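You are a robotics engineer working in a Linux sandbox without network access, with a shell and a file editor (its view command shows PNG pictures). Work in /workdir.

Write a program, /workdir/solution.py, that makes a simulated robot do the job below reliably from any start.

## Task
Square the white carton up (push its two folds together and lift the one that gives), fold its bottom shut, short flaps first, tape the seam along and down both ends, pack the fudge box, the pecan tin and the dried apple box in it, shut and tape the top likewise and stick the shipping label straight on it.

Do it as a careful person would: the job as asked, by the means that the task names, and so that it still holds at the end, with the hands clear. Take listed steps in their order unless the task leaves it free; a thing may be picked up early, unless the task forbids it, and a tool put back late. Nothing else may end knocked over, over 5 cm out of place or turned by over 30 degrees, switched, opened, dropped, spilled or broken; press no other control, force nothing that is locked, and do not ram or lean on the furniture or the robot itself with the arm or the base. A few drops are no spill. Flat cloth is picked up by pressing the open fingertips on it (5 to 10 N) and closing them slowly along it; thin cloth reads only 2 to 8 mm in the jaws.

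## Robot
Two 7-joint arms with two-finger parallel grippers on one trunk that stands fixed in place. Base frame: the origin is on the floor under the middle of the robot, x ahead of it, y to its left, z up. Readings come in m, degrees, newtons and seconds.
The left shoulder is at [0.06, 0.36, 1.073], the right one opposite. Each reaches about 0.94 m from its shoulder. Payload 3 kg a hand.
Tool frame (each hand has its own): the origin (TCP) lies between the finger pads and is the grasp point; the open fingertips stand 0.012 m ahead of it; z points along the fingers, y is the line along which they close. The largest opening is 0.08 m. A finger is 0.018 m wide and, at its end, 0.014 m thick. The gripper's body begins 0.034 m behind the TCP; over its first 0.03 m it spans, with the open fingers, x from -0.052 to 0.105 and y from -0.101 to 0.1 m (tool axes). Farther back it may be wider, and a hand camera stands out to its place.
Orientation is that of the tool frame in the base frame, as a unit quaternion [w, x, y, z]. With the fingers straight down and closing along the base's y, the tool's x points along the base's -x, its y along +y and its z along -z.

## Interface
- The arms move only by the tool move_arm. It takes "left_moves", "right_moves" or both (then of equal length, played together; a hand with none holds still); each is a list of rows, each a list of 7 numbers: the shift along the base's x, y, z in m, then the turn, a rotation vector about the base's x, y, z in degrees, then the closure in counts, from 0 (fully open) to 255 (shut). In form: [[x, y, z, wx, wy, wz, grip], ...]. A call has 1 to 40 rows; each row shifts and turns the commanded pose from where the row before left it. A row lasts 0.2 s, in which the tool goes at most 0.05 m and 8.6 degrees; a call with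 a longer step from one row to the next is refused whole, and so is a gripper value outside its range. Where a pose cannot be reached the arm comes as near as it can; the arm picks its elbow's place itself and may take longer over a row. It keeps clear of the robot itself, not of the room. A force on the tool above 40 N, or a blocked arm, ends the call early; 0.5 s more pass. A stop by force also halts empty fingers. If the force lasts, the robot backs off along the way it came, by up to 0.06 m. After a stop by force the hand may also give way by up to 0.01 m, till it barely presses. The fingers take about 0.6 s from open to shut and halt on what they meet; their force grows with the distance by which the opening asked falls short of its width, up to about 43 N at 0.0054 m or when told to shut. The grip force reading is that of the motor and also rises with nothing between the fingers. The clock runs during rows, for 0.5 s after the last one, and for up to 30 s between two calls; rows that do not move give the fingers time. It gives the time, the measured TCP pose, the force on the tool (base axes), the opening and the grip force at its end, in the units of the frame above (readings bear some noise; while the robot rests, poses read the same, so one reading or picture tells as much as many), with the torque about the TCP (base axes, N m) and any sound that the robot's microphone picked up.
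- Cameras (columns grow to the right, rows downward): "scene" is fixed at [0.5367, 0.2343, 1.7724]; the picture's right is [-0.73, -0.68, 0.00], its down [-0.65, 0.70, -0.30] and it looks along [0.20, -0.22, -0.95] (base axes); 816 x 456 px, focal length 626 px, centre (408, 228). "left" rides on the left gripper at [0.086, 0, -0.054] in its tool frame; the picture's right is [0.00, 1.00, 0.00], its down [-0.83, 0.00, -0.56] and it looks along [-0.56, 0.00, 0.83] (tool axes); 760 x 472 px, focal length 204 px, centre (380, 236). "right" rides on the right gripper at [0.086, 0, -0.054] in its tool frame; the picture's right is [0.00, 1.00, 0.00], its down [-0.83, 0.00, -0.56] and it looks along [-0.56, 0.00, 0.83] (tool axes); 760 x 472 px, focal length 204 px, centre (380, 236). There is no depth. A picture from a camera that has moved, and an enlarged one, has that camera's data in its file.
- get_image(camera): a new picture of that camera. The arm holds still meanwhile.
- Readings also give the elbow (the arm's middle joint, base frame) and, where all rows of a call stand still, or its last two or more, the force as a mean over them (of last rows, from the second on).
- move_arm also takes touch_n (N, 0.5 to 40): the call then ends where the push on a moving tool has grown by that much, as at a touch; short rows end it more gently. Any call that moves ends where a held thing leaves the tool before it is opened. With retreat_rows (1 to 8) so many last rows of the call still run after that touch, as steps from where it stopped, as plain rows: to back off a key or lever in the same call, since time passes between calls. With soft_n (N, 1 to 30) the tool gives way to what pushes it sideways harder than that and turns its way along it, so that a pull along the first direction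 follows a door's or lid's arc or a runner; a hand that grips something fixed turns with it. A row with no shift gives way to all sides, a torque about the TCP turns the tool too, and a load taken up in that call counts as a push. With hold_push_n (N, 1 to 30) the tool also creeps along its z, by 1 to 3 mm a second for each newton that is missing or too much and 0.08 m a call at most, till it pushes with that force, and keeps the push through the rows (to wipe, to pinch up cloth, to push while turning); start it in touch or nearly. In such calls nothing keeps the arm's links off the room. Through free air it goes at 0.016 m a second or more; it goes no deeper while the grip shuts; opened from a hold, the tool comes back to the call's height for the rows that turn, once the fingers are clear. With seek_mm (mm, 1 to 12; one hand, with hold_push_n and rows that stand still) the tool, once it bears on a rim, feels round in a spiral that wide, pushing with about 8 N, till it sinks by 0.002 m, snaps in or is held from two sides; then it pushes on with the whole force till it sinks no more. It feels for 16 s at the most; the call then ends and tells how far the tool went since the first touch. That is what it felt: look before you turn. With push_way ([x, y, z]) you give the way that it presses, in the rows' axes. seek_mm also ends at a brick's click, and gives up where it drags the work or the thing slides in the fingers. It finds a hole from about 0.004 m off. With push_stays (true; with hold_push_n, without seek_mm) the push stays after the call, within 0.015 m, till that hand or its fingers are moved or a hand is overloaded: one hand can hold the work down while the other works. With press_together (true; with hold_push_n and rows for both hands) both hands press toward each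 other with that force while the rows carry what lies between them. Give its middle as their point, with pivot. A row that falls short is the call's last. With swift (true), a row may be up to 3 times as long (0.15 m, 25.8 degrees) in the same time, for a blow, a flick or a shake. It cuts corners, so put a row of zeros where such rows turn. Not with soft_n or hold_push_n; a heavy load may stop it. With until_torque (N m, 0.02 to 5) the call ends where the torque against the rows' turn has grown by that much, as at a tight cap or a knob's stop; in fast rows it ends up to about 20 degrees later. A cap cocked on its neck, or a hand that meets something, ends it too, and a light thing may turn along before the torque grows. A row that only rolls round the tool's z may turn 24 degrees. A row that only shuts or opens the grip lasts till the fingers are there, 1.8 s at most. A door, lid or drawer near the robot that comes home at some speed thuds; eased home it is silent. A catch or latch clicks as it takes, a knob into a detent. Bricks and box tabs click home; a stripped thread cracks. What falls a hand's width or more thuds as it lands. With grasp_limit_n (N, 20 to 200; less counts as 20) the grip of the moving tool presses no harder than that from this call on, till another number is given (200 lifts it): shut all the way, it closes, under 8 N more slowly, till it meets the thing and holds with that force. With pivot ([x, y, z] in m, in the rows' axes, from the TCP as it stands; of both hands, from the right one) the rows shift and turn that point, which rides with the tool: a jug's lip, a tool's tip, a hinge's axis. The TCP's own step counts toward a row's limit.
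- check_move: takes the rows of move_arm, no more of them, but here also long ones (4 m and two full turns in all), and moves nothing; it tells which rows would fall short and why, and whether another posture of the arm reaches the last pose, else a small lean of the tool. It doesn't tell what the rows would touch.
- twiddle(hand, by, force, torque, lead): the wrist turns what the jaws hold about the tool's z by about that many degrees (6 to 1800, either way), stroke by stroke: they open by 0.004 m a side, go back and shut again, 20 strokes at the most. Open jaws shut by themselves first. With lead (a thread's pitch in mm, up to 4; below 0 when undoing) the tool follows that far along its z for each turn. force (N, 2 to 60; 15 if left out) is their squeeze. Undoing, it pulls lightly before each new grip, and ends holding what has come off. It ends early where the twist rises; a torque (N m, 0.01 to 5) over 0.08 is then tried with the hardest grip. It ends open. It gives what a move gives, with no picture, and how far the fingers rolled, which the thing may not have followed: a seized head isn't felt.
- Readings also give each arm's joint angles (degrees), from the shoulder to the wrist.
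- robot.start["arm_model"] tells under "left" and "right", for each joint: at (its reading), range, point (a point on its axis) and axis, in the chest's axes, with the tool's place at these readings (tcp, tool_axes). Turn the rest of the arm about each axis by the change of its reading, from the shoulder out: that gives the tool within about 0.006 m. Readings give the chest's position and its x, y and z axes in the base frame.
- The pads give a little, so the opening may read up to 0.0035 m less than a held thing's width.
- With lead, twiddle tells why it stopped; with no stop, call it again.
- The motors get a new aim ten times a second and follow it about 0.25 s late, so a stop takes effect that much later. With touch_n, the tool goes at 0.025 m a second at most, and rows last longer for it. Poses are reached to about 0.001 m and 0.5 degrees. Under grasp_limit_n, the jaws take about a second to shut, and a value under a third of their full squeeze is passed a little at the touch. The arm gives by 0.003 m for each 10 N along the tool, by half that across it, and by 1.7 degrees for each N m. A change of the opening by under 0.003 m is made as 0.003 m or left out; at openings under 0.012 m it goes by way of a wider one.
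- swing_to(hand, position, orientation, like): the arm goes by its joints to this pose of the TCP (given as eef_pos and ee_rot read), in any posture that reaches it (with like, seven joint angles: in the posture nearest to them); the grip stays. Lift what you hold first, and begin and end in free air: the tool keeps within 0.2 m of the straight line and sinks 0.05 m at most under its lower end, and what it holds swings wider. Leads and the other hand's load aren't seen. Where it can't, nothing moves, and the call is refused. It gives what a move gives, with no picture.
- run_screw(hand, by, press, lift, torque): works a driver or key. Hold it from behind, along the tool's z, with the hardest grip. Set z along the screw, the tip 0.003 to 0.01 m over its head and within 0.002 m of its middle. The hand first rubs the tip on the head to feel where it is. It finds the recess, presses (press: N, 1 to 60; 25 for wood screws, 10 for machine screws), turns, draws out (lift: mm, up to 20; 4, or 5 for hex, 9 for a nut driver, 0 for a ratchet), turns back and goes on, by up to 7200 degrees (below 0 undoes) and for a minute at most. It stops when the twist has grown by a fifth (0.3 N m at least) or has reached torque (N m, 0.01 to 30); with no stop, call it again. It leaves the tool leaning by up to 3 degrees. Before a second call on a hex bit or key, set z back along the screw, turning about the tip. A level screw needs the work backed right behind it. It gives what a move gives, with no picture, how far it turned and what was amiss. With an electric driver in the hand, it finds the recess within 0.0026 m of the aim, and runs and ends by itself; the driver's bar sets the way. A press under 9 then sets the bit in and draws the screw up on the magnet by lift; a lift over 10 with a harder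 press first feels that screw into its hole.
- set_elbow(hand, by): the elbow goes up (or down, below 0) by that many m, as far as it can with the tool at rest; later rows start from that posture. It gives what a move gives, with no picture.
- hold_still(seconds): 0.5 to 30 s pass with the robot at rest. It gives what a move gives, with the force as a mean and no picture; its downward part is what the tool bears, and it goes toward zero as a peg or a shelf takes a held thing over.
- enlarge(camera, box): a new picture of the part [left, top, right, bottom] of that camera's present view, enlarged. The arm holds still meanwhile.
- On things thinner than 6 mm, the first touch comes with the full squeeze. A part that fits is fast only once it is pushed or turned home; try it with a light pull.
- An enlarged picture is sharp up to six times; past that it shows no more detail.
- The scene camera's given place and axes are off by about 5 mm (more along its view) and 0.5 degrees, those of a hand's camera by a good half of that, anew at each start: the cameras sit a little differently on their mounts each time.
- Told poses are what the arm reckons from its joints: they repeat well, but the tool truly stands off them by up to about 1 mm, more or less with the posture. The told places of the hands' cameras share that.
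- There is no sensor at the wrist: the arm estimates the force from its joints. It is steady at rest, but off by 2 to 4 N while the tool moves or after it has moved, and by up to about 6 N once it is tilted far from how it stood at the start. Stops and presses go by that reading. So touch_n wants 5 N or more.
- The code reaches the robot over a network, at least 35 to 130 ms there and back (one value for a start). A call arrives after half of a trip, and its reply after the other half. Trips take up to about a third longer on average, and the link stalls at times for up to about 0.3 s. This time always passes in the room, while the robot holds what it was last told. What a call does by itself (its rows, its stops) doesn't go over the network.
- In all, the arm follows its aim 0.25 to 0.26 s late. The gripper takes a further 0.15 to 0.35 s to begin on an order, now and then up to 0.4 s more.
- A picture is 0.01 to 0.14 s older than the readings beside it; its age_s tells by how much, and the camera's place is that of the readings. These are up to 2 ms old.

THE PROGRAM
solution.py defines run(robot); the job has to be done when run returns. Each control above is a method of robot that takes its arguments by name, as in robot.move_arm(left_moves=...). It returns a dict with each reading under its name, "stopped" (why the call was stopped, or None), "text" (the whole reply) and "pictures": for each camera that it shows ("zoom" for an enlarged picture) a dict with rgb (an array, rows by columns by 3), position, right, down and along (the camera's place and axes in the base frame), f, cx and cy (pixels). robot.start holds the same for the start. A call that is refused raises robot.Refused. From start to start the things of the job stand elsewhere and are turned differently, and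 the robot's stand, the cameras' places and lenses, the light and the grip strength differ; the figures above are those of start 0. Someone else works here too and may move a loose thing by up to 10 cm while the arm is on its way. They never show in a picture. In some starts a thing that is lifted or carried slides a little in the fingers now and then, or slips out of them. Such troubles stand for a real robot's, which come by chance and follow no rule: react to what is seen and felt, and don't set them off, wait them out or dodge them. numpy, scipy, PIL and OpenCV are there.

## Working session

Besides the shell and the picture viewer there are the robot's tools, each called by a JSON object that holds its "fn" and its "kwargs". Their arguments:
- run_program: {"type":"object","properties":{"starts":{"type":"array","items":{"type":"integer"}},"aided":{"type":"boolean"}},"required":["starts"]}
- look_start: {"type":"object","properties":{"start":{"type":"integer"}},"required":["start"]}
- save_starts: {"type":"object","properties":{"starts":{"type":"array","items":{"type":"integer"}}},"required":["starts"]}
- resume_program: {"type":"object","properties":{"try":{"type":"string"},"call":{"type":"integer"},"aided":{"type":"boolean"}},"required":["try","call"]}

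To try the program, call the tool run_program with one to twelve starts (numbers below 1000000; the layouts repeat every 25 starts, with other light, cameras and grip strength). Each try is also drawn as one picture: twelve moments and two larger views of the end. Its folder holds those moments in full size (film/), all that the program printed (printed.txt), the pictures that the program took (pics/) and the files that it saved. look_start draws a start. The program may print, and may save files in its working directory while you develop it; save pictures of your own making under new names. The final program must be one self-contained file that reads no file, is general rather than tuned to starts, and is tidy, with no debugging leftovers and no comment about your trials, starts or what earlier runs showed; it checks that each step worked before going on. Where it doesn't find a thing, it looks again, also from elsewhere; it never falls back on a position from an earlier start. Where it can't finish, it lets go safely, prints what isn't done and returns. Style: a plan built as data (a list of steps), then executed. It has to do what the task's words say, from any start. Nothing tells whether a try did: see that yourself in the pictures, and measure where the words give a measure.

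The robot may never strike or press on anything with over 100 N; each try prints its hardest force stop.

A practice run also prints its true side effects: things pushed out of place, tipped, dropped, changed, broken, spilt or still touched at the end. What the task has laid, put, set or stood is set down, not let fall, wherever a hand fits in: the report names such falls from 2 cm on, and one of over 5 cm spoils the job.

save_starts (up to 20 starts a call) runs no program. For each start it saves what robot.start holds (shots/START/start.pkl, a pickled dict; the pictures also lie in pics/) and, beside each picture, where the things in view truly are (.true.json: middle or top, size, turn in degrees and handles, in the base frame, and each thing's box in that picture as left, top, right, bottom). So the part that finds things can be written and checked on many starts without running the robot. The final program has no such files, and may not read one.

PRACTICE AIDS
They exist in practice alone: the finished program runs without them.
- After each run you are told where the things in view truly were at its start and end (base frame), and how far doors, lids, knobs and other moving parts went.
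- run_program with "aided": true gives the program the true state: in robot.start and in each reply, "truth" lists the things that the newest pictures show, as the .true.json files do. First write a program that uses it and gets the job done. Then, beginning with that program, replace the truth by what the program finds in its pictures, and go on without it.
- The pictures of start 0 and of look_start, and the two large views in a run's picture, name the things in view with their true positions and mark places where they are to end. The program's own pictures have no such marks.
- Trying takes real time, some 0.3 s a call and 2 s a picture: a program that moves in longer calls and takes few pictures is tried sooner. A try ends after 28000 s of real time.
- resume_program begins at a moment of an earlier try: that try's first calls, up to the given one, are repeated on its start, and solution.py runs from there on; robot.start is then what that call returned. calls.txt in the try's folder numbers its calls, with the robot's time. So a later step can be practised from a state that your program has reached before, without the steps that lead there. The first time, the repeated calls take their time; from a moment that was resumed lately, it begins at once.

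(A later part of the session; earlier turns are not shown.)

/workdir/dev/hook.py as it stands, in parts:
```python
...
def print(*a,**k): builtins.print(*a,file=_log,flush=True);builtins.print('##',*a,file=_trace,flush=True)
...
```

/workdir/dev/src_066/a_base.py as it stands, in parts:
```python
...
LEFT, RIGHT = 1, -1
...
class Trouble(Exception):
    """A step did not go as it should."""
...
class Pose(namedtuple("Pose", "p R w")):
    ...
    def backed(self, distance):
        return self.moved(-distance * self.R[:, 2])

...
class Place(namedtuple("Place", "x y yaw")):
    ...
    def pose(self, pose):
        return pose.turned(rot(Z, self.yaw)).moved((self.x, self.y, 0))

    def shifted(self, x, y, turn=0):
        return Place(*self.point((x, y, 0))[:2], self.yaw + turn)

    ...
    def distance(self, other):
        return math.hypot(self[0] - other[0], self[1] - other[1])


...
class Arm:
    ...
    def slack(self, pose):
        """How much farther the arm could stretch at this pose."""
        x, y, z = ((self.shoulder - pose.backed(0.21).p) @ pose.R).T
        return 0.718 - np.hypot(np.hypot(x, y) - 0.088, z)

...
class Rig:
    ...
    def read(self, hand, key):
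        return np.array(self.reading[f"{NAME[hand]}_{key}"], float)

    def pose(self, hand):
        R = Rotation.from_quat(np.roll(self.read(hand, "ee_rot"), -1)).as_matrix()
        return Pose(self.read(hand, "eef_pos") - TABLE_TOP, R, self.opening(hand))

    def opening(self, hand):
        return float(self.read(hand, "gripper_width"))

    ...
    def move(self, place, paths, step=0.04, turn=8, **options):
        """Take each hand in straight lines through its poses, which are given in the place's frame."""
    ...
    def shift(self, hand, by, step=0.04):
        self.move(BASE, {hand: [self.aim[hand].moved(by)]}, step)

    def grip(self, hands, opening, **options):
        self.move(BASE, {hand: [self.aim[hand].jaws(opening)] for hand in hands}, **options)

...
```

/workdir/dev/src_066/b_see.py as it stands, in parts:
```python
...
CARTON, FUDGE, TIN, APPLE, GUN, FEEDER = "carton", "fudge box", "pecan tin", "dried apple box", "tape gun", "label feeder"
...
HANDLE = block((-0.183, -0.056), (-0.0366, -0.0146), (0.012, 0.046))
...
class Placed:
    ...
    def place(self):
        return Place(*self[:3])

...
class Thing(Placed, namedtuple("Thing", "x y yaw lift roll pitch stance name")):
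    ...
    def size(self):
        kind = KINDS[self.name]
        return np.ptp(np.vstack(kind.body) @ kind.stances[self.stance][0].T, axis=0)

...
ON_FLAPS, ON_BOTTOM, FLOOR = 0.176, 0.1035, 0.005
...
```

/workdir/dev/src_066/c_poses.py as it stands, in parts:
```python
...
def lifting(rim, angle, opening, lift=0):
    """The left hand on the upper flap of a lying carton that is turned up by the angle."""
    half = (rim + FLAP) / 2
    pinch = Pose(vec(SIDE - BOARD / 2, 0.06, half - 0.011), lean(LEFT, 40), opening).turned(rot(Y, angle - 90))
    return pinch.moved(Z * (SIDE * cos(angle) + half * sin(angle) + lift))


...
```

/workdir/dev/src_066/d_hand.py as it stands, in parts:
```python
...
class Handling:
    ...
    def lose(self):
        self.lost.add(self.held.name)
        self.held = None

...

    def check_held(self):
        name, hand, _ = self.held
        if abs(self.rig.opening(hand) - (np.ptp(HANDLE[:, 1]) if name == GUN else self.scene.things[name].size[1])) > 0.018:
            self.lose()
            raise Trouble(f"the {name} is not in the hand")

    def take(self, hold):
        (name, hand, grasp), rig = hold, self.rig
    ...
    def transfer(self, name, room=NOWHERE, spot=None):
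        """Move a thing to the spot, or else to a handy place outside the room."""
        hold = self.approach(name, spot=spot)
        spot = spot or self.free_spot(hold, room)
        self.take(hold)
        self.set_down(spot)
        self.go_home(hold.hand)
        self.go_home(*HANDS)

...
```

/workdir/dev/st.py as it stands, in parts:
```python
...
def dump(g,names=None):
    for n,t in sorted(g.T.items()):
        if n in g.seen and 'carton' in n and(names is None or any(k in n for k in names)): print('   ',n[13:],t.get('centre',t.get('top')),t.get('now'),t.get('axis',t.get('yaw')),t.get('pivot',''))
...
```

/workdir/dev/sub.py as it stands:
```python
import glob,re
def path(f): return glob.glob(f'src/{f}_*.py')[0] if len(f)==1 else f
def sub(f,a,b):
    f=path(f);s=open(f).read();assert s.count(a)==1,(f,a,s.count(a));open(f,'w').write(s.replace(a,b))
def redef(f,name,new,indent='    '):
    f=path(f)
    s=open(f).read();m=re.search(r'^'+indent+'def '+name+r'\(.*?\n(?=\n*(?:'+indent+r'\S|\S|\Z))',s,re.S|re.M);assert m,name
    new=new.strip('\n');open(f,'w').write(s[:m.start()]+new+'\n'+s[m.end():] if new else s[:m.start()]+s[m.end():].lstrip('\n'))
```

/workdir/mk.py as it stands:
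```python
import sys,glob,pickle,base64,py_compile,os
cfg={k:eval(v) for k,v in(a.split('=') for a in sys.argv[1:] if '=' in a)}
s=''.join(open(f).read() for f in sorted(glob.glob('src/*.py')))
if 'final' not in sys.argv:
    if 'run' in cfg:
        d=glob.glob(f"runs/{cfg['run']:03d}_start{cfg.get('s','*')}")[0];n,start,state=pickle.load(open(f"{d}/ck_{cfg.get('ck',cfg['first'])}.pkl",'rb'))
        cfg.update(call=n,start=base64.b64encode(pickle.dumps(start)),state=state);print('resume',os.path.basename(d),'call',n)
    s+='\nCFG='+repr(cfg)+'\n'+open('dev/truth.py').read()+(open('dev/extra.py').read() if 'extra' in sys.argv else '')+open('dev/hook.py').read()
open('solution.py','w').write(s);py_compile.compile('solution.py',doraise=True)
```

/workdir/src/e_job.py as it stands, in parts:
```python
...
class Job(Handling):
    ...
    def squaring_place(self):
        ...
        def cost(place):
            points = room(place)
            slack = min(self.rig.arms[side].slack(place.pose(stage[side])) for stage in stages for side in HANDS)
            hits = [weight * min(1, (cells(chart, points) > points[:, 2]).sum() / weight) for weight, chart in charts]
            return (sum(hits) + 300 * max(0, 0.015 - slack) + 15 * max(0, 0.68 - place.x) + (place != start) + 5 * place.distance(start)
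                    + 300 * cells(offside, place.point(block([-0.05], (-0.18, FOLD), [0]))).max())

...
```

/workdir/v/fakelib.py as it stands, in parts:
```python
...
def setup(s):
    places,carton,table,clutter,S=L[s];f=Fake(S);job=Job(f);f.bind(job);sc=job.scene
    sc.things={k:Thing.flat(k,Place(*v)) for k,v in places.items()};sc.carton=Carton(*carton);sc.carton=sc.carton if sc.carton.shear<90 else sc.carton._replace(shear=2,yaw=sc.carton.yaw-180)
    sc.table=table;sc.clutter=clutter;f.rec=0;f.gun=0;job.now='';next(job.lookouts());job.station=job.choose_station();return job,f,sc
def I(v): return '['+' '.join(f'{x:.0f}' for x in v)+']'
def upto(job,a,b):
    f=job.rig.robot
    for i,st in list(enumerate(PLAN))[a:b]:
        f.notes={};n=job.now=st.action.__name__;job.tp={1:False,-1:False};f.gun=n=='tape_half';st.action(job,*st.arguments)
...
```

```bash
cd /workdir && cat > /tmp/t.py <<'EOF'
exec(open('v/fakelib.py').read())
for s in eval(os.environ['S']):
    job,f,sc=setup(s)
    c0=sc.carton
    upto(job,1,3);c=sc.carton
    mv=f.move_arm;rec=[]
    def m(**k):
        r=mv(**k);rec.append((I(f.q[1]),round(float(job.rig.arms[1].slack(f.aim[1])),3)));return r
    f.move_arm=m
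    pickle.dump((job.rig.reading,dict(f.q),tuple(c),tuple(job.station)),open(f'/tmp/su_{s}.pk','wb'))
    upto(job,3,4);print(s,f'({c0.x:.2f} {c0.y:.2f} {c0.yaw:.0f}) ({c.x:.2f} {c.y:.2f} {c.yaw:.0f}) st ({job.station.x:.2f} {job.station.y:.2f} {job.station.yaw})',*rec[0],rec[3][0],[k for k in f.notes])
EOF
export OMP_NUM_THREADS=1 OPENBLAS_NUM_THREADS=1
S="range(0,25,2)" python3 - < /tmp/t.py > /tmp/o1 2>&1 & S="range(1,25,2)" python3 - < /tmp/t.py > /tmp/o2 2>&1; wait; cat /tmp/o1 /tmp/o2 | sort -n | cut -c1-200; head -c 1500 runs/064_start3/trace.txt; cat tr.sh
```

```text
0 (0.72 0.14 -3) (0.72 0.12 -3) st (0.68 0.13 0) [-51 33 48 144 128 63 -95] 0.378 [-21 38 34 91 24 54 83] ['swl']
1 (0.75 0.17 -2) (0.75 0.12 -2) st (0.68 0.12 0) [-43 32 43 140 131 64 -93] 0.355 [-18 38 31 89 26 55 82] ['swl']
2 (0.59 0.31 22) (0.62 0.25 22) st (0.62 0.17 0) [-117 97 31 172 -59 -31 -0] 0.517 [-42 32 51 107 20 50 81] ['jumpl', 'missl']
3 (0.66 0.25 9) (0.67 0.18 9) st (0.66 0.14 0) [-61 28 54 159 140 73 -104] 0.45 [-29 37 41 95 21 53 83] ['swl']
4 (0.75 0.11 -7) (0.73 0.12 0) st (0.67 0.13 0) [-48 32 47 144 133 65 -97] 0.376 [-22 37 35 92 24 54 82] ['swl']
5 (0.75 0.12 -6) (0.75 0.11 -6) st (0.67 0.12 0) [-45 35 45 137 124 61 -91] 0.342 [-18 36 32 92 27 54 82] ['swl']
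6 (0.67 0.28 29) (0.67 0.22 0) st (0.66 0.16 0) [-77 34 57 153 115 62 -95] 0.434 [-31 36 42 97 21 53 82] []
7 (0.70 0.17 5) (0.70 0.19 5) st (0.65 0.19 5) [-60 29 51 152 132 68 -99] 0.418 [-36 32 44 104 25 50 81] ['swl']
8 (0.69 0.09 6) (0.69 0.13 0) st (0.67 0.13 0) [-54 30 51 151 133 67 -99] 0.412 [-24 38 37 92 23 54 83] ['swl']
9 (0.74 0.14 -15) (0.71 0.12 -15) st (0.67 0.13 0) [-55 37 48 137 106 60 -83] 0.347 [-20 36 33 92 26 55 81] ['swl']
10 (0.71 0.05 -13) (0.69 0.10 -13) st (0.68 0.11 5) [-65 43 58 142 109 53 -91] 0.378 [-21 36 35 94 25 49 87] []
11 (0.75 0.28 -14) (0.73 0.20 0) st (0.69 0.11 0) [-50 28 39 144 124 68 -89] 0.379 [-15 39 29 86 26 56 83] []
12 (0.69 0.10 1) (0.69 0.11 0) st (0.69 0.11 0) [-23 20 26 153 141 78 -91] 0.412 [-9 38 21 85 33 58 80] ['swl']
13 (0.76 0.28 10) (0.72 0.24 0) st (0.68 0.18 0) [-78 42 59 145 111 54 -93] 0.391 [-29 39 38 90 20 57 82] []
14 (0.74 0.07 0) (0.70 0.10 0) st (0.63 0.10 0) [-28 23 33 150 142 75 -93] 0.398 [-17 29 31 102 33 50 79] ['swl']
15 (0.64 0.17 -1) (0.68 0.13 0) st (0.67 0.13 0) [-53 28 49 153 133 69 -98] 0.42 [-24 37 37 92 23 54 83] ['swl']
16 (0.72 0.28 15) (0.72 0.22 0) st (0.65 0.17 0) [-76 42 59 145 114 54 -96] 0.395 [-32 35 43 98 21 53 81] []
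17 (0.68 0.24 2) (0.68 0.22 2) st (0.60 0.22 0) [-65 26 47 154 121 70 -93] 0.434 [-47 28 50 111 24 53 75] ['swl']
18 (0.66 0.34 8) (0.67 0.28 8) st (0.66 0.19 5) [-88 35 61 157 117 61 -100] 0.455 [-39 47 56 89 162 -31 -80] ['missl', 'jumpl', 'swl']
19 (0.65 0.24 8) (0.66 0.17 8) st (0.67 0.13 0) [-62 27 55 161 139 73 -105] 0.46 [-26 38 40 93 20 53 84] ['swl']
20 (0.63 0.37 -159) (0.64 0.38 5) st (0.62 0.38 5) [-101 33 57 153 93 62 -85] 0.433 [-153 -40 122 96 69 91 47] ['swl']
21 (0.70 0.21 2) (0.68 0.17 -5) st (0.66 0.13 -5) [-74 40 60 149 113 56 -96] 0.417 [-26 39 40 92 19 56 82] []
22 (0.70 0.23 16) (0.70 0.25 0) st (0.62 0.20 0) [-77 36 56 147 110 59 -91] 0.405 [-41 31 47 106 22 53 78] []
23 (0.69 0.02 -16) (0.64 0.11 -16) st (0.69 0.10 5) [-66 35 55 148 104 60 -88] 0.407 [-20 37 35 92 25 49 87] []
24 (0.69 0.15 -15) (0.69 0.13 -15) st (0.66 0.14 0) [-74 49 62 141 97 47 -87] 0.371 [-27 36 39 95 23 53 82] []
## 0 find the things @0 0s
1 3s mo travel:1175<lookouts:1199 |l p[660 520 420] w80.0 F[1 -2 1] q[-14 20 -13 81 34 96 61] |r p[660 -200 420] w80.0 F[-0 1 2] q[15 8 -10 100 37 73 84] 
##     carton 3 [0.663 0.247 9.   ] [2 0 0 0 0] lying err [2 2 0 0 0 0 0 0]  
##     see 3 tape gun [1 4 0]  
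##     see 3 fudge box [0 2 -0]  
##     see 3 pecan tin [-1 3 0]  
##     see 3 dried apple box [-2 -1 -1]  
##     see 3 label feeder [1 -0 -0]  
## 1 make room @5 3s
6 11s mo travel:1175<go_home:1183 |l p[705 380 301] w80.0 F[-2 -3 -2] q[-15 31 -4 90 61 92 54] |r p[585 -120 300] w80.0 F[0 1 2] q[15 8 -5 125 77 67 52] 
7 13s sw go_home:1185<clear_table:1614 |l p[705 380 300] w80.0 F[-1 -3 -3] q[-51 38 43 92 39 78 64] 
8 15s sw go_home:1185<clear_table:1614 |r p[585 -120 301] w80.0 F[-0 3 3] q[-32 10 43 125 72 61 54] 
9 24s mo travel:1175<approach:1338 |r p[621 -34 167] w80.0 F[-0 1 0] q[-4 32 39 109 -42 44 -106] 
##     see 10 pecan tin [-0 0 0]  
11 26s mo approach:1341<transfer:1396 |r p[619 -35 92] w80.0 F[-2 1 0] q[0 39 33 108 -49 38 -100] 
##     see 12 pecan tin [-1 -0 0]  
13 28s mo take:1365<transfer:1398 |r p[619 -35 57] w80.0 F[1 2 1] q[2 43 30 107 -52 35 -98] 
14 30s mo take:1367<transfer:1398 |r p[618 -35 57] w54.8 F[0 2 1] q[2 43 30 107 -52 35 -98] 
15 31s mo take:1369<transfer:1398 |r p[618 -35 77] w54.8 F[0 1 -2] q[0 41 32 108 -52 37 -98] 
16 33s mo travel:1175<carry:1382 |r p[599 -271 77] w54.8 F[-1 1 -0] q[-23 28 28 130 -53 20 -115] 
17 35s mo set_down:1389<transfer:1399#!/bin/bash
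# tr.sh run_start a b [width]
awk -v a=$2 -v b=$3 '$1~/^[0-9]+$/{n=$1} n>=a&&n<=b' runs/$(printf %03d ${1%_*})_start${1#*_}/trace.txt | sed -E 's/:[0-9]+//g; s/ mo / /' | cut -c1-${4:-170}; echo
```

```bash
cd /workdir && cat > /tmp/e.py <<'EOF'
exec(open('dev/sub.py').read())
sub('e','''            hits = [weight''','''            cramp = self.rig.arms[LEFT].slack(place.shifted(0, -0.06).pose(lifting(ON_FLAPS, 0, 0).backed(0.05))) - 0.43
            hits = [weight''')
sub('e','''+ 5 * place.distance(start)
                    + 300''','''+ 5 * place.distance(start)
                    + 200 * max(0, cramp) + 300''')
EOF
python3 - < /tmp/e.py
export OMP_NUM_THREADS=1 OPENBLAS_NUM_THREADS=1
S="[2,3,6,17]" python3 - < /tmp/t.py > /tmp/o1 2>&1 & S="[18,19,20,7]" python3 - < /tmp/t.py > /tmp/o2 2>&1; wait; cat /tmp/o1 /tmp/o2 | sort -n | cut -c1-200; grep -h "stand_up" runs/064_start{3,20,17}/trace.txt | sed -E 's/:[0-9]+//g' | cut -c1-120 | head -40
```

```text
2 (0.59 0.31 22) (0.65 0.31 0) st (0.62 0.17 0) [-84 29 50 152 100 67 -86] 0.428 [-128 -39 119 102 75 83 55] ['swl']
3 (0.66 0.25 9) (0.68 0.18 0) st (0.66 0.14 0) [-52 24 41 153 126 73 -92] 0.426 [-24 35 35 95 26 54 81] ['swl']
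6 (0.67 0.28 29) (0.67 0.26 0) st (0.66 0.16 0) [-87 39 61 151 106 56 -93] 0.427 [-32 36 43 97 20 53 82] []
7 (0.70 0.17 5) (0.70 0.19 5) st (0.65 0.19 5) [-60 29 51 152 132 68 -99] 0.418 [-36 32 44 104 25 50 81] ['swl']
17 (0.68 0.24 2) (0.68 0.22 2) st (0.60 0.22 0) [-65 26 47 154 121 70 -93] 0.434 [-47 28 50 111 24 53 75] ['swl']
18 (0.66 0.34 8) (0.70 0.24 5) st (0.66 0.19 5) [-57 24 41 152 126 72 -92] 0.419 [-31 32 38 100 27 52 80] ['swl']
19 (0.65 0.24 8) (0.70 0.17 8) st (0.67 0.13 0) [-56 29 51 154 140 71 -103] 0.424 [-25 38 39 92 21 53 84] ['swl']
20 (0.63 0.37 -159) (0.64 0.38 5) st (0.62 0.38 5) [-101 33 57 153 93 62 -85] 0.433 [-153 -40 122 96 69 91 47] ['swl']
74 159s mo travel<stand_up |l p[516 261 155] w50.0 F[-2 -3 -3] q[-61 27 51 157 134 72 -101] 
75 160s mo stand_up |l p[558 233 155] w50.0 F[-2 -2 -2] q[-55 32 52 150 139 67 -103] 
76 162s mo pinch<stand_up |l p[558 233 156] w3.2 F[-1 -4 -0] q[-55 32 52 150 139 67 -103] 
77 167s mo stand_up |l p[732 191 244] w3.4 F[-1 -2 -0] q[-26 35 39 97 23 52 82] 
78 168s mo stand_up |l p[733 191 244] w30.4 F[-0 -3 1] q[-26 36 39 96 23 52 82] 
79 169s mo stand_up |l p[732 230 289] w30.4 F[-0 -2 -2] q[-30 31 39 95 24 59 82] 
77 188s mo travel<stand_up |l p[516 492 155] w50.0 F[-0 -2 -2] q[-81 36 40 132 67 75 -66] 
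78 189s mo stand_up |l p[543 450 155] w50.0 F[-1 -1 -1] q[-78 37 42 133 73 70 -67] 
79 190s mo pinch<stand_up |l p[543 450 155] w3.4 F[-1 -1 0] q[-78 37 42 133 73 70 -68] 
80 195s mo stand_up |l p[689 363 244] w3.4 F[-0 -2 1] q[-45 32 41 101 21 65 68] 
81 196s mo stand_up |l p[690 363 244] w30.4 F[-0 -1 2] q[-45 32 41 101 21 65 68] 
82 197s mo stand_up |l p[693 402 290] w30.4 F[-0 0 1] q[-47 30 40 95 21 73 68] 
237 508s mo travel<stand_up |l p[485 382 156] w49.7 F[-1 -1 -3] q[-61 19 30 156 106 79 -86] 
238 509s mo stand_up |l p[524 350 156] w49.7 F[-1 1 -2] q[-56 22 33 152 114 76 -86] 
239 510s mo pinch<stand_up |l p[523 350 156] w3.4 F[-1 0 -2] q[-56 22 33 152 114 75 -86] 
240 515s mo stand_up |l p[694 362 172] w3.4 F[-1 0 1] q[-33 35 27 101 27 60 60] 
241 516s mo stand_up |l p[694 363 173] w30.4 F[-2 -1 1] q[-33 35 27 100 27 61 60] 
242 518s mo stand_up |l p[697 401 217] w30.4 F[0 -1 2] q[-35 33 26 96 27 68 61] 
48 110s mo travel<stand_up |l p[529 309 155] w49.9 F[-2 -0 -1] q[-78 38 59 151 114 58 -96] 
49 111s mo stand_up |l p[567 276 155] w49.9 F[-2 1 0] q[-70 41 58 145 120 55 -99] 
50 113s mo pinch<stand_up |l p[567 276 155] w3.2 F[-2 1 1] q[-70 41 58 145 120 56 -99] 
51 117s mo stand_up |l p[676 276 244] w3.2 F[-1 1 3] q[-47 29 51 110 23 52 76] 
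52 118s mo stand_up |l p[676 276 244] w30.2 F[0 1 1] q[-47 29 51 110 22 53 76] 
53 120s mo stand_up |l p[676 314 290] w30.2 F[-1 -0 -1] q[-51 25 51 107 24 61 75] 
208 413s sw travel<stand_up |l p[650 464 300] w80.0 F[-1 -1 -0] q[-41 28 17 95 48 93 52] 
209 416s sw travel<stand_up |l p[651 465 300] w80.0 F[-0 0 -1] q[10 37 -48 93 73 114 43] 
210 420s mo travel<stand_up |l p[454 266 155] w49.9 F[-1 1 -2] q[39 14 -38 170 149 96 -84] 
211 421s mo stand_up |l p[497 239 155] w49.9 F[-2 2 -1] q[40 16 -34 164 156 91 -81] 
212 422s mo pinch<stand_up |l p[496 239 155] w3.2 F[-2 2 -1] q[40 16 -34 164 156 91 -81] 
213 426s mo stand_up |l p[677 275 171] w3.2 F[1 -1 -1] q[32 33 -38 107 66 70 49] 
214 428s mo stand_up |l p[677 275 172] w30.2 F[1 -1 -0] q[32 33 -38 107 66 70 49] 
215 429s mo stand_up |l p[676 314 217] w30.2 F[0 -1 -2] q[29 29 -40 106 62 75 51] 
```

```bash
cd /workdir && cat > /tmp/e.py <<'EOF'
exec(open('dev/sub.py').read())
redef('d','check_held','''
    def check_held(self):
        name, hand, _ = self.held
        if self.rig.opening(hand) < 0.012:
            self.lose()
            raise Trouble(f"the {name} is not in the hand")
''')
redef('d','take','''
    def take(self, hold, neat=True):
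        (name, hand, grasp), rig = hold, self.rig
        thing = self.scene.things[name]
        if name == GUN:
            self.gun_home = self.gun_home or thing.place
        rig.move(thing, {hand: [grasp.backed(0.025), grasp]}, 0.007)
        self.held = hold
        rig.grip([hand], 0, grasp_limit_n=200 if name == GUN else 20)
        self.check_held()
        if neat and abs(rig.opening(hand) - (np.ptp(HANDLE[:, 1]) if name == GUN else thing.size[1])) > 0.015:
            self.lose()
            raise Trouble(f"the {name} is askew in the hand")
        rig.shift(hand, 0.02 * Z, 0.01)
''')
sub('d','''        self.take(hold)
''','''        self.take(hold, neat=False)
''')
EOF
python3 - < /tmp/e.py; grep -n "HANDLE =\|SIZES\|^GOODS\|^KINDS" src/b_see.py | head; grep -h "take" runs/064_start{3,7,17}/trace.txt | grep -oE "w[0-9.]+" | sort | uniq -c | sort -k2 | tr '\n' ' '; cat dev/hook.py | head -120; python3 mk.py truth=0 tol=15 fmax=32
```

```text
22:GOODS = {FUDGE: (0.1, 0.052, 0.036), TIN: (0.056, 0.056, 0.062), APPLE: (0.085, 0.05, 0.04)}
26:HANDLE = block((-0.183, -0.056), (-0.0366, -0.0146), (0.012, 0.046))
39:KINDS = {
     14 w22.0       8 w22.1       3 w29.6       9 w29.9       3 w30.0       9 w30.2       9 w30.4       2 w46.1       2 w48.5       2 w48.7       4 w49.0       1 w49.5       1 w49.7       2 w49.9       5 w50.2       1 w53.4       1 w53.6       2 w54.7       2 w54.8       4 w55.1       4 w55.2       1 w59.4       1 w59.6       3 w59.7       2 w59.8       4 w60.0       1 w71.5       1 w71.9       2 w72.0       1 w73.1       1 w73.9       1 w74.0       2 w74.1       1 w74.2       1 w79.8       5 w80.0 

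# ================================================================ development hook
import os,builtins,pickle,base64,zlib,time,traceback,inspect
np.set_printoptions(precision=3,suppress=True,linewidth=170)
_log=open('log.txt','w');_trace=open('trace.txt','w')
def print(*a,**k): builtins.print(*a,file=_log,flush=True);builtins.print('##',*a,file=_trace,flush=True)
def I(v): return '['+' '.join(f'{x:.0f}' for x in v)+']'
ROWS=[]
class Spy:
    def __init__(s,robot): s.r=robot;s.start=robot.start;s.Refused=robot.Refused;s.T={};s.n=CFG.get('call',0);s.clock=0;s.last=robot.start
    def __getattr__(s,name):
        def call(**k):
            try: r=getattr(s.r,name)(**k)
            except s.Refused as e: print('   refused',s.n,name,k.get('hand'),I(k.get('like',[])),str(e)[:160]);raise
            s.n+=1
            if name in('move_arm','swing_to','hold_still','set_elbow'):
                ROWS.append((name,k,{q:v for q,v in s.last.items() if q[:4] in('left','righ')},{q:v for q,v in r.items() if q[:4] in('left','righ','cloc')}));s.T={};s.last=r;s.clock=r['clock']
                who=[f'{f.function}:{f.lineno}' for f in inspect.stack(0) if hasattr(Job,f.function)][:2]
                t=f"{s.n} {r['clock']:.0f}s {name[:2]} {'<'.join(who)}"
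                for h in('left','right'):
                    if h+'_moves' in k or k.get('hand')==h or np.linalg.norm(r[h+'_force'])>7:
                        t+=f" |{h[0]} p{I((np.array(r[h+'_eef_pos'])-TABLE_TOP)*1000)} w{r[h+'_gripper_width']*1000:.1f} F{I(r[h+'_force'])} q{I(r[h+'_joint angles'])}"
                extra=r['text'].split('clock')[0].strip()
                builtins.print(t,extra[:200],file=_trace,flush=True)
                if r['stopped'] or max(np.linalg.norm(r[h+'_force'])*(h+'_moves' in k) for h in('left','right'))>CFG.get('fmax',28): print('   !',t,r['stopped'] or '')
                if 'sound' in r['text']: print('   sound',s.n,who,[l for l in r['text'].split('\n') if 'sound' in l])
            for t in r.get('truth') or []:
                if name in('get_image','enlarge'): s.T[t['name']]=t
            return r
        return call
def plain(x):
    if isinstance(x,(Place,Carton,Pose,Thing)): return ('@'+type(x).__name__,tuple(x))
    if isinstance(x,dict): return {k:plain(v) for k,v in x.items() if k not in('pictures','truth')}
    return x
def rich(x):
    if isinstance(x,tuple) and x and isinstance(x[0],str) and x[0][0]=='@': return globals()[x[0][1:]](*x[1])
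    if isinstance(x,dict): return {k:rich(v) for k,v in x.items()}
    return x
def scene_state(sc): return plain({k:v for k,v in vars(sc).items() if k!='rig'})
_init=View.__init__
def _view(s,picture,*a): _init(s,picture,*a);s.raw=(picture,*a)
View.__init__=_view
def save(sc,what,views,*args):
    spy=sc.rig.robot;raw=[({**v.raw[0],'position':v.eye+TABLE_TOP,'rgb':cv2.imencode('.png',v.raw[0]['rgb'])[1]},*v.raw[1:]) for v in views]
    cams=[getattr(v,'camera',None) for v in views]
    open(f'see_{spy.n:03d}_{what}.pk','wb').write(zlib.compress(pickle.dumps((STEP[0],scene_state(sc),raw,cams,[plain(a) for a in args],spy.T)),1))
_look=Scene.look
def look(sc,*cams):
    V=_look(sc,*cams)
    for v,c in zip(V,cams): v.camera=c
    return V
Scene.look=look
_seek=Scene.seek
def seek(sc,name,views,*a,**k):
    save(sc,name.split()[0],views,name);was=sc.things.get(name);ok=_seek(sc,name,views,*a,**k);T=sc.rig.robot.T;P=true_places(T).get(name)
    if P is None: print(f'    see {name}',ok and np.array(sc.things[name][:7]));return ok
    bad=not ok;more=''
    if ok:
        p=sc.things[name];e=np.r_[P.local(p.place.point((0,0,0)))[:2]*1000,wrap(p.yaw-P.yaw,p.period)];bad=abs(e).max()>CFG.get('tol',9)
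        if k or any(p[3:7]): more=f'{np.array(p[3:7])}'
    if was and was.place.distance(P)>.015: more+=f' MOVED {I(1000*(np.array(P[:2])-was[:2]))} {wrap(P.yaw-was.yaw,was.period):.0f}'
    if k or bad: t=T['blue tape gun' if name==GUN else name];more+=f" LOST? c{np.array(t['centre'])} size{np.array(t['size'])}"
    print(f'    see {sc.rig.robot.n} {name}',I(e) if ok else 'MISSED','BAD'*int(bad),more)
    if CFG.get('truth')==1 or(CFG.get('truth') and bad and not k): sc.things[name]=Thing.flat(name,P);ok=True
    return ok
Scene.seek=seek
def compare(sc,c,extra=''):
    spy=sc.rig.robot;t=true_carton(spy.T,c)
    if t is None: print('    carton',spy.n,np.array(c[:3]),I(c[3:8]),extra);return c
    e=np.r_[t.place.local(c.place.point((0,0,0)))[:2]*1000,np.array(c[2:8])-t[2:8]];bad=abs(e[:2]).max()>CFG.get('tol',9)-3 or abs(e[2])>CFG.get("tol",9)/3 or abs(e[3])>8 or abs(e[4:]).max()>25 or t.lying!=c.lying
    print('    carton',spy.n,np.array(t[:3]),I(t[3:8]),'lying'*t.lying,'err',I(e),extra,'BAD'*int(bad))
    return t if CFG.get('truth')==1 or(CFG.get('truth') and bad) else c
_fit=Scene.fit_carton;_flat=Scene.seek_flat_carton;QUIET=[0];STEP=[0]
def fit(sc,views,guesses,*a,**k):
    if not QUIET[0]: save(sc,'carton',views,*guesses)
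    c,m=_fit(sc,views,guesses,*a,**k)
    return (c,m) if QUIET[0] else (compare(sc,c,np.round(m,2)),m)
def flat(sc,views):
    save(sc,'flat',views);QUIET[0]=1;ok=_flat(sc,views);QUIET[0]=0
    if not ok:
        print('    flat carton MISSED')
        if not CFG.get('truth'): return ok
        sc.carton=Carton(0,0,0,2,0,0,0,0,ON_FLAPS,True)
    sc.carton=compare(sc,sc.carton);return True
Scene.fit_carton=fit;Scene.seek_flat_carton=flat
def zoom(job,half=.3):
    spy=job.rig.robot
    if not hasattr(job.rig,'sc'): job.rig.sc={k:v for k,v in spy.get_image(camera='scene')['pictures']['scene'].items() if k!='rgb'}
    pic=job.rig.sc;d=job.scene.carton.place.point((0,0,.1))+TABLE_TOP-pic['position'];z=d@pic['along']
    u,v=pic['cx']+pic['f']*(d@pic['right'])/z,pic['cy']+pic['f']*(d@pic['down'])/z;W,H=2*pic['cx'],2*pic['cy']
    w=min(pic['f']*half/z,W/2);h=w*H/W;u=np.clip(u,w,W-w);v=np.clip(v,h,H-h);spy.enlarge(camera='scene',box=[int(u-w),int(v-h),int(u+w),int(v+h)])
def traced(index,step):
    def action(job,*a):
        spy=job.rig.robot;STEP[0]=index
        if index<CFG.get('first',0) and CFG.get('state'): return
        if CFG.get('state'):
            J,S,R=map(rich,pickle.loads(zlib.decompress(base64.b64decode(CFG.pop('state')))))
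            vars(job).update(J);vars(job.scene).update(S);vars(job.rig).update(R)
            if step.action in(Job.tape_half,Job.spin,Job.lay_label): job.views=dict(zip(HANDS,job.scene.look(*HANDS)))
        if index>CFG.get('last',99)+1: return
        st=(plain({k:v for k,v in vars(job).items() if k not in('rig','scene','views','outcomes')}),scene_state(job.scene),plain({k:v for k,v in vars(job.rig).items() if k not in('robot','arms')}))
        pickle.dump((spy.n,plain(START[0]),base64.b64encode(zlib.compress(pickle.dumps(st)))),open(f'ck_{index}'+f'_{spy.n}'*os.path.exists(f'ck_{index}.pkl')+'.pkl','wb'))
        if index>CFG.get('last',99): return
        if spy.clock>CFG.get('cap',1350): raise SystemError('cap')
        print(f'{index} {step.what} @{spy.n} {spy.clock:.0f}s')
        try: return step.action(job,*a)
        except Exception as e: print('   TROUBLE',spy.n,repr(e) if isinstance(e,Trouble) else traceback.format_exc()[-700:]);raise
        finally:
            if job.scene.carton and CFG.get('zoom',1): zoom(job)
    return step._replace(action=action)
PLAN[:]=[traced(i,s) for i,s in enumerate(PLAN)]
_run=run;START=[0]
def run(robot):
    spy=Spy(robot)
    if CFG.get('start'): spy.start=pickle.loads(base64.b64decode(CFG['start']))
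    START[0]=spy.start
    try: _run(spy)
    except Exception: print(traceback.format_exc()[-900:]);builtins.print('EXC')
    pickle.dump((plain(spy.start),ROWS),open('rows.pkl','wb'))
```

{"fn": "run_program", "kwargs": {"starts": [100,101,102,104,110,111,115,118,119,121,122,123], "aided": true}}

```text
start 100: the program ran to its end; ended at 1140 s after 581 calls; force stops 0; side effects: none; picture: runs/067_start100/film.png
truly, at the start (base frame, m): fudge box middle [0.613, -0.236, 0.758], turned -86.0 degrees; white carton inside top [0.684, 0.22, 0.818], turned -93.0 degrees; pecan tin middle [0.697, -0.245, 0.771], turned 3.0 degrees; dried apple box middle [0.693, -0.442, 0.76], turned -48.0 degrees; shipping label middle [0.823, -0.25, 0.815], turned -90.0 degrees; white carton left bottom flap middle [0.645, 0.257, 0.748], turned to 0.0 degrees (shut 90.0, open 0.0); white carton front bottom flap middle [0.64, 0.222, 0.742], turned to 0.0 degrees (shut 90.0, open 0.0); white carton back bottom flap middle [0.633, 0.072, 0.751], turned to 0.0 degrees (shut 90.0, open 0.0); white carton left wall middle [0.73, 0.253, 0.748], turned to 2.0 degrees (shut 90.0, open 0.0); white carton right bottom flap middle [0.635, 0.037, 0.744], turned to -0.0 degrees (shut 90.0, open 0.0); label feeder middle [0.849, -0.25, 0.777], turned -90.0 degrees; white carton back wall middle [0.722, 0.068, 0.751], turned to 178.0 degrees (shut 90.0, open 0.0); white carton right wall middle [0.72, 0.033, 0.744], turned to 2.0 degrees (shut 90.0, open 0.0); white carton left top flap middle [0.815, 0.25, 0.748], turned to 0.0 degrees (shut 90.0, open 0.0); white carton front top flap middle [0.817, 0.214, 0.742], turned to 0.0 degrees (shut 90.0, open 0.0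); white carton back top flap middle [0.81, 0.065, 0.751], turned to 0.0 degrees (shut 90.0, open 0.0)
truly, at the end (base frame, m): white carton middle [0.76, 0.111, 0.792], turned -93.0 degrees; shipping label middle [0.655, 0.102, 0.845], turned -3.0 degrees; white carton right top flap middle [0.679, 0.041, 0.839], turned to 89.9 degrees (shut 90.0, open 0.0); white carton left top flap middle [0.688, 0.188, 0.839], turned to 89.9 degrees (shut 90.0, open 0.0); blue tape gun middle [0.747, 0.439, 0.769], turned -5.0 degrees; white carton right wall middle [0.677, 0.003, 0.792], turned to 89.2 degrees (shut 90.0, open 0.0); white carton left wall middle [0.69, 0.226, 0.792], turned to 89.2 degrees (shut 90.0, open 0.0); white carton back top flap middle [0.645, 0.116, 0.843], turned to 90.2 degrees (shut 90.0, open 0.0); white carton front top flap middle [0.722, 0.113, 0.843], turned to 90.2 degrees (shut 90.0, open 0.0); white carton back wall middle [0.607, 0.118, 0.792], turned to 90.8 degrees (shut 90.0, open 0.0); white carton right bottom flap middle [0.679, 0.041, 0.745], turned to 89.7 degrees (shut 90.0, open 0.0); white carton back bottom flap middle [0.645, 0.116, 0.742], turned to 90.0 degrees (shut 90.0, open 0.0); label feeder middle [0.849, -0.25, 0.777], turned -90.0 degrees; white carton front bottom flap middle [0.722, 0.113, 0.742], turned to 90.0 degrees (shut 90.0, open 0.0)
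truly, parts that move: white carton left bottom flap turns from 90 (shut) to 0 (open) degrees: 0 at the start, 0 to 108 on the way, 89.7 at the end; white carton front bottom flap turns from 90 (shut) to 0 (open) degrees: 0 at the start, -3.6 to 90.3 on the way, 90 at the end; white carton back bottom flap turns from 90 (shut) to 0 (open) degrees: 0 at the start, -4.5 to 90.3 on the way, 90 at the end; white carton left wall turns from 90 (shut) to 0 (open) degrees: 2 at the start, 2 to 94.1 on the way, 89.2 at the end; white carton right bottom flap turns from 90 (shut) to 0 (open) degrees: -0 at the start, -0 to 106.1 on the way, 89.7 at the end; white carton back wall turns from 90 (shut) to 0 (open) degrees: 178 at the start, 85.9 to 178 on the way, 90.8 at the end; white carton right wall turns from 90 (shut) to 0 (open) degrees: 2 at the start, 2 to 94.1 on the way, 89.2 at the end; white carton left top flap turns from 90 (shut) to 0 (open) degrees: 0 at the start, -126.1 to 101.4 on the way, 89.9 at the end

start 101: the program ran to its end; ended at 888 s after 459 calls; force stops 0; side effects: none; picture: runs/067_start101/film.png
truly, at the start (base frame, m): fudge box middle [0.624, -0.191, 0.758], turned -142.0 degrees; white carton inside top [0.709, 0.248, 0.818], turned -92.0 degrees; pecan tin middle [0.819, -0.344, 0.771], turned 78.0 degrees; dried apple box middle [0.624, -0.34, 0.76], turned -170.0 degrees; shipping label middle [0.768, -0.2, 0.815], turned -109.0 degrees; label feeder middle [0.792, -0.208, 0.777], turned -109.0 degrees; white carton left bottom flap middle [0.67, 0.285, 0.748], turned to 0.0 degrees (shut 90.0, open 0.0); white carton front bottom flap middle [0.665, 0.25, 0.742], turned to 0.0 degrees (shut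 90.0, open 0.0); white carton left wall middle [0.755, 0.282, 0.748], turned to 2.0 degrees (shut 90.0, open 0.0); white carton back bottom flap middle [0.66, 0.1, 0.751], turned to 0.0 degrees (shut 90.0, open 0.0); white carton right bottom flap middle [0.663, 0.065, 0.744], turned to -0.0 degrees (shut 90.0, open 0.0); white carton back wall middle [0.749, 0.097, 0.751], turned to 178.0 degrees (shut 90.0, open 0.0); white carton right wall middle [0.748, 0.062, 0.744], turned to 2.0 degrees (shut 90.0, open 0.0); white carton left top flap middle [0.84, 0.279, 0.748], turned to 0.0 degrees (shut 90.0, open 0.0); white carton front top flap middle [0.842, 0.244, 0.742], turned to 0.0 degrees (shut 90.0, open 0.0)
truly, at the end (base frame, m): white carton middle [0.752, 0.112, 0.792], turned -93.0 degrees; shipping label middle [0.644, 0.099, 0.845], turned -3.0 degrees; white carton right top flap middle [0.67, 0.039, 0.839], turned to 89.9 degrees (shut 90.0, open 0.0); white carton left top flap middle [0.68, 0.186, 0.839], turned to 89.9 degrees (shut 90.0, open 0.0); white carton right wall middle [0.669, 0.001, 0.792], turned to 87.4 degrees (shut 90.0, open 0.0); white carton left wall middle [0.68, 0.224, 0.792], turned to 87.4 degrees (shut 90.0, open 0.0); white carton back top flap middle [0.636, 0.111, 0.843], turned to 90.2 degrees (shut 90.0, open 0.0); white carton front top flap middle [0.713, 0.114, 0.843], turned to 90.2 degrees (shut 90.0, open 0.0); white carton back wall middle [0.598, 0.113, 0.792], turned to 92.6 degrees (shut 90.0, open 0.0); label feeder middle [0.792, -0.208, 0.777], turned -109.0 degrees; blue tape gun middle [0.887, 0.468, 0.769], turned -18.0 degrees
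truly, parts that move: white carton left bottom flap turns from 90 (shut) to 0 (open) degrees: 0 at the start, 0 to 107.4 on the way, 89.7 at the end; white carton front bottom flap turns from 90 (shut) to 0 (open) degrees: 0 at the start, -3.3 to 90.3 on the way, 90 at the end; white carton left wall turns from 90 (shut) to 0 (open) degrees: 2 at the start, 2 to 94 on the way, 87.4 at the end; white carton back bottom flap turns from 90 (shut) to 0 (open) degrees: 0 at the start, -1.4 to 90.3 on the way, 90 at the end; white carton right bottom flap turns from 90 (shut) to 0 (open) degrees: -0 at the start, -0 to 107 on the way, 89.7 at the end; white carton back wall turns from 90 (shut) to 0 (open) degrees: 178 at the start, 86 to 178 on the way, 92.6 at the end; white carton right wall turns from 90 (shut) to 0 (open) degrees: 2 at the start, 2 to 87.4 on the way, 87.4 at the end; white carton left top flap turns from 90 (shut) to 0 (open) degrees: 0 at the start, -126.7 to 100.9 on the way, 89.9 at the end

start 102: the program ran to its end; ended at 1063 s after 532 calls; force stops 0; side effects: none; picture: runs/067_start102/film.png
truly, at the start (base frame, m): fudge box middle [0.629, -0.02, 0.758], turned -164.0 degrees; white carton inside top [0.524, 0.365, 0.818], turned -68.0 degrees; pecan tin middle [0.693, -0.165, 0.771], turned 56.0 degrees; dried apple box middle [0.901, -0.071, 0.76], turned 11.0 degrees; shipping label middle [0.82, 0.047, 0.815], turned -64.0 degrees; white carton left bottom flap middle [0.473, 0.383, 0.748], turned to 0.0 degrees (shut 90.0, open 0.0); white carton left wall middle [0.552, 0.415, 0.748], turned to 2.0 degrees (shut 90.0, open 0.0); white carton front bottom flap middle [0.483, 0.349, 0.742], turned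 to 0.0 degrees (shut 90.0, open 0.0); white carton left top flap middle [0.63, 0.447, 0.748], turned to 0.0 degrees (shut 90.0, open 0.0); white carton back bottom flap middle [0.539, 0.21, 0.751], turned to 0.0 degrees (shut 90.0, open 0.0); white carton front top flap middle [0.647, 0.416, 0.742], turned to 0.0 degrees (shut 90.0, open 0.0); white carton back wall middle [0.621, 0.243, 0.751], turned to 178.0 degrees (shut 90.0, open 0.0); white carton right bottom flap middle [0.556, 0.179, 0.744], turned to -0.0 degrees (shut 90.0, open 0.0); white carton right wall middle [0.635, 0.211, 0.744], turned to 2.0 degrees (shut 90.0, open 0.0); white carton back top flap middle [0.704, 0.277, 0.751], turned to 0.0 degrees (shut 90.0, open 0.0); white carton right top flap middle [0.713, 0.243, 0.744], turned to -0.0 degrees (shut 90.0, open 0.0)
truly, at the end (base frame, m): white carton middle [0.716, 0.179, 0.792], turned -92.0 degrees; shipping label middle [0.611, 0.169, 0.845], turned -1.0 degrees; white carton left top flap middle [0.643, 0.252, 0.839], turned to 89.9 degrees (shut 90.0, open 0.0); white carton right top flap middle [0.635, 0.104, 0.839], turned to 89.9 degrees (shut 90.0, open 0.0); white carton left wall middle [0.642, 0.29, 0.792], turned to 87.4 degrees (shut 90.0, open 0.0); white carton right wall middle [0.635, 0.066, 0.792], turned to 87.4 degrees (shut 90.0, open 0.0); white carton back top flap middle [0.6, 0.176, 0.843], turned to 90.2 degrees (shut 90.0, open 0.0); white carton front top flap middle [0.677, 0.18, 0.843], turned to 90.2 degrees (shut 90.0, open 0.0); white carton left bottom flap middle [0.643, 0.252, 0.745], turned to 89.7 degrees (shut 90.0, open 0.0); white carton back wall middle [0.562, 0.177, 0.792], turned to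 92.6 degrees (shut 90.0, open 0.0); blue tape gun middle [0.605, 0.64, 0.769], turned 3.0 degrees; white carton back bottom flap middle [0.6, 0.176, 0.742], turned to 90.0 degrees (shut 90.0, open 0.0); white carton front bottom flap middle [0.677, 0.18, 0.742], turned to 90.0 degrees (shut 90.0, open 0.0); label feeder middle [0.844, 0.058, 0.777], turned -64.0 degrees; leaflet middle [1.034, 0.274, 0.873], turned -81.0 degrees
truly, parts that move: white carton left bottom flap turns from 90 (shut) to 0 (open) degrees: 0 at the start, 0 to 108.3 on the way, 89.7 at the end; white carton left wall turns from 90 (shut) to 0 (open) degrees: 2 at the start, 2 to 94.6 on the way, 87.4 at the end; white carton front bottom flap turns from 90 (shut) to 0 (open) degrees: 0 at the start, -3.2 to 90.3 on the way, 90 at the end; white carton left top flap turns from 90 (shut) to 0 (open) degrees: 0 at the start, -125.6 to 101 on the way, 89.9 at the end; white carton back bottom flap turns from 90 (shut) to 0 (open) degrees: 0 at the start, -1.4 to 90.3 on the way, 90 at the end; white carton front top flap turns from 90 (shut) to 0 (open) degrees: 0 at the start, -36 to 90.3 on the way, 90.2 at the end; white carton back wall turns from 90 (shut) to 0 (open) degrees: 178 at the start, 85.4 to 178 on the way, 92.6 at the end; white carton right bottom flap turns from 90 (shut) to 0 (open) degrees: -0 at the start, -0 to 106.2 on the way, 89.7 at the end

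start 104: the program ran to its end; ended at 1050 s after 555 calls; force stops 0; side effects: none; picture: runs/067_start104/film.png
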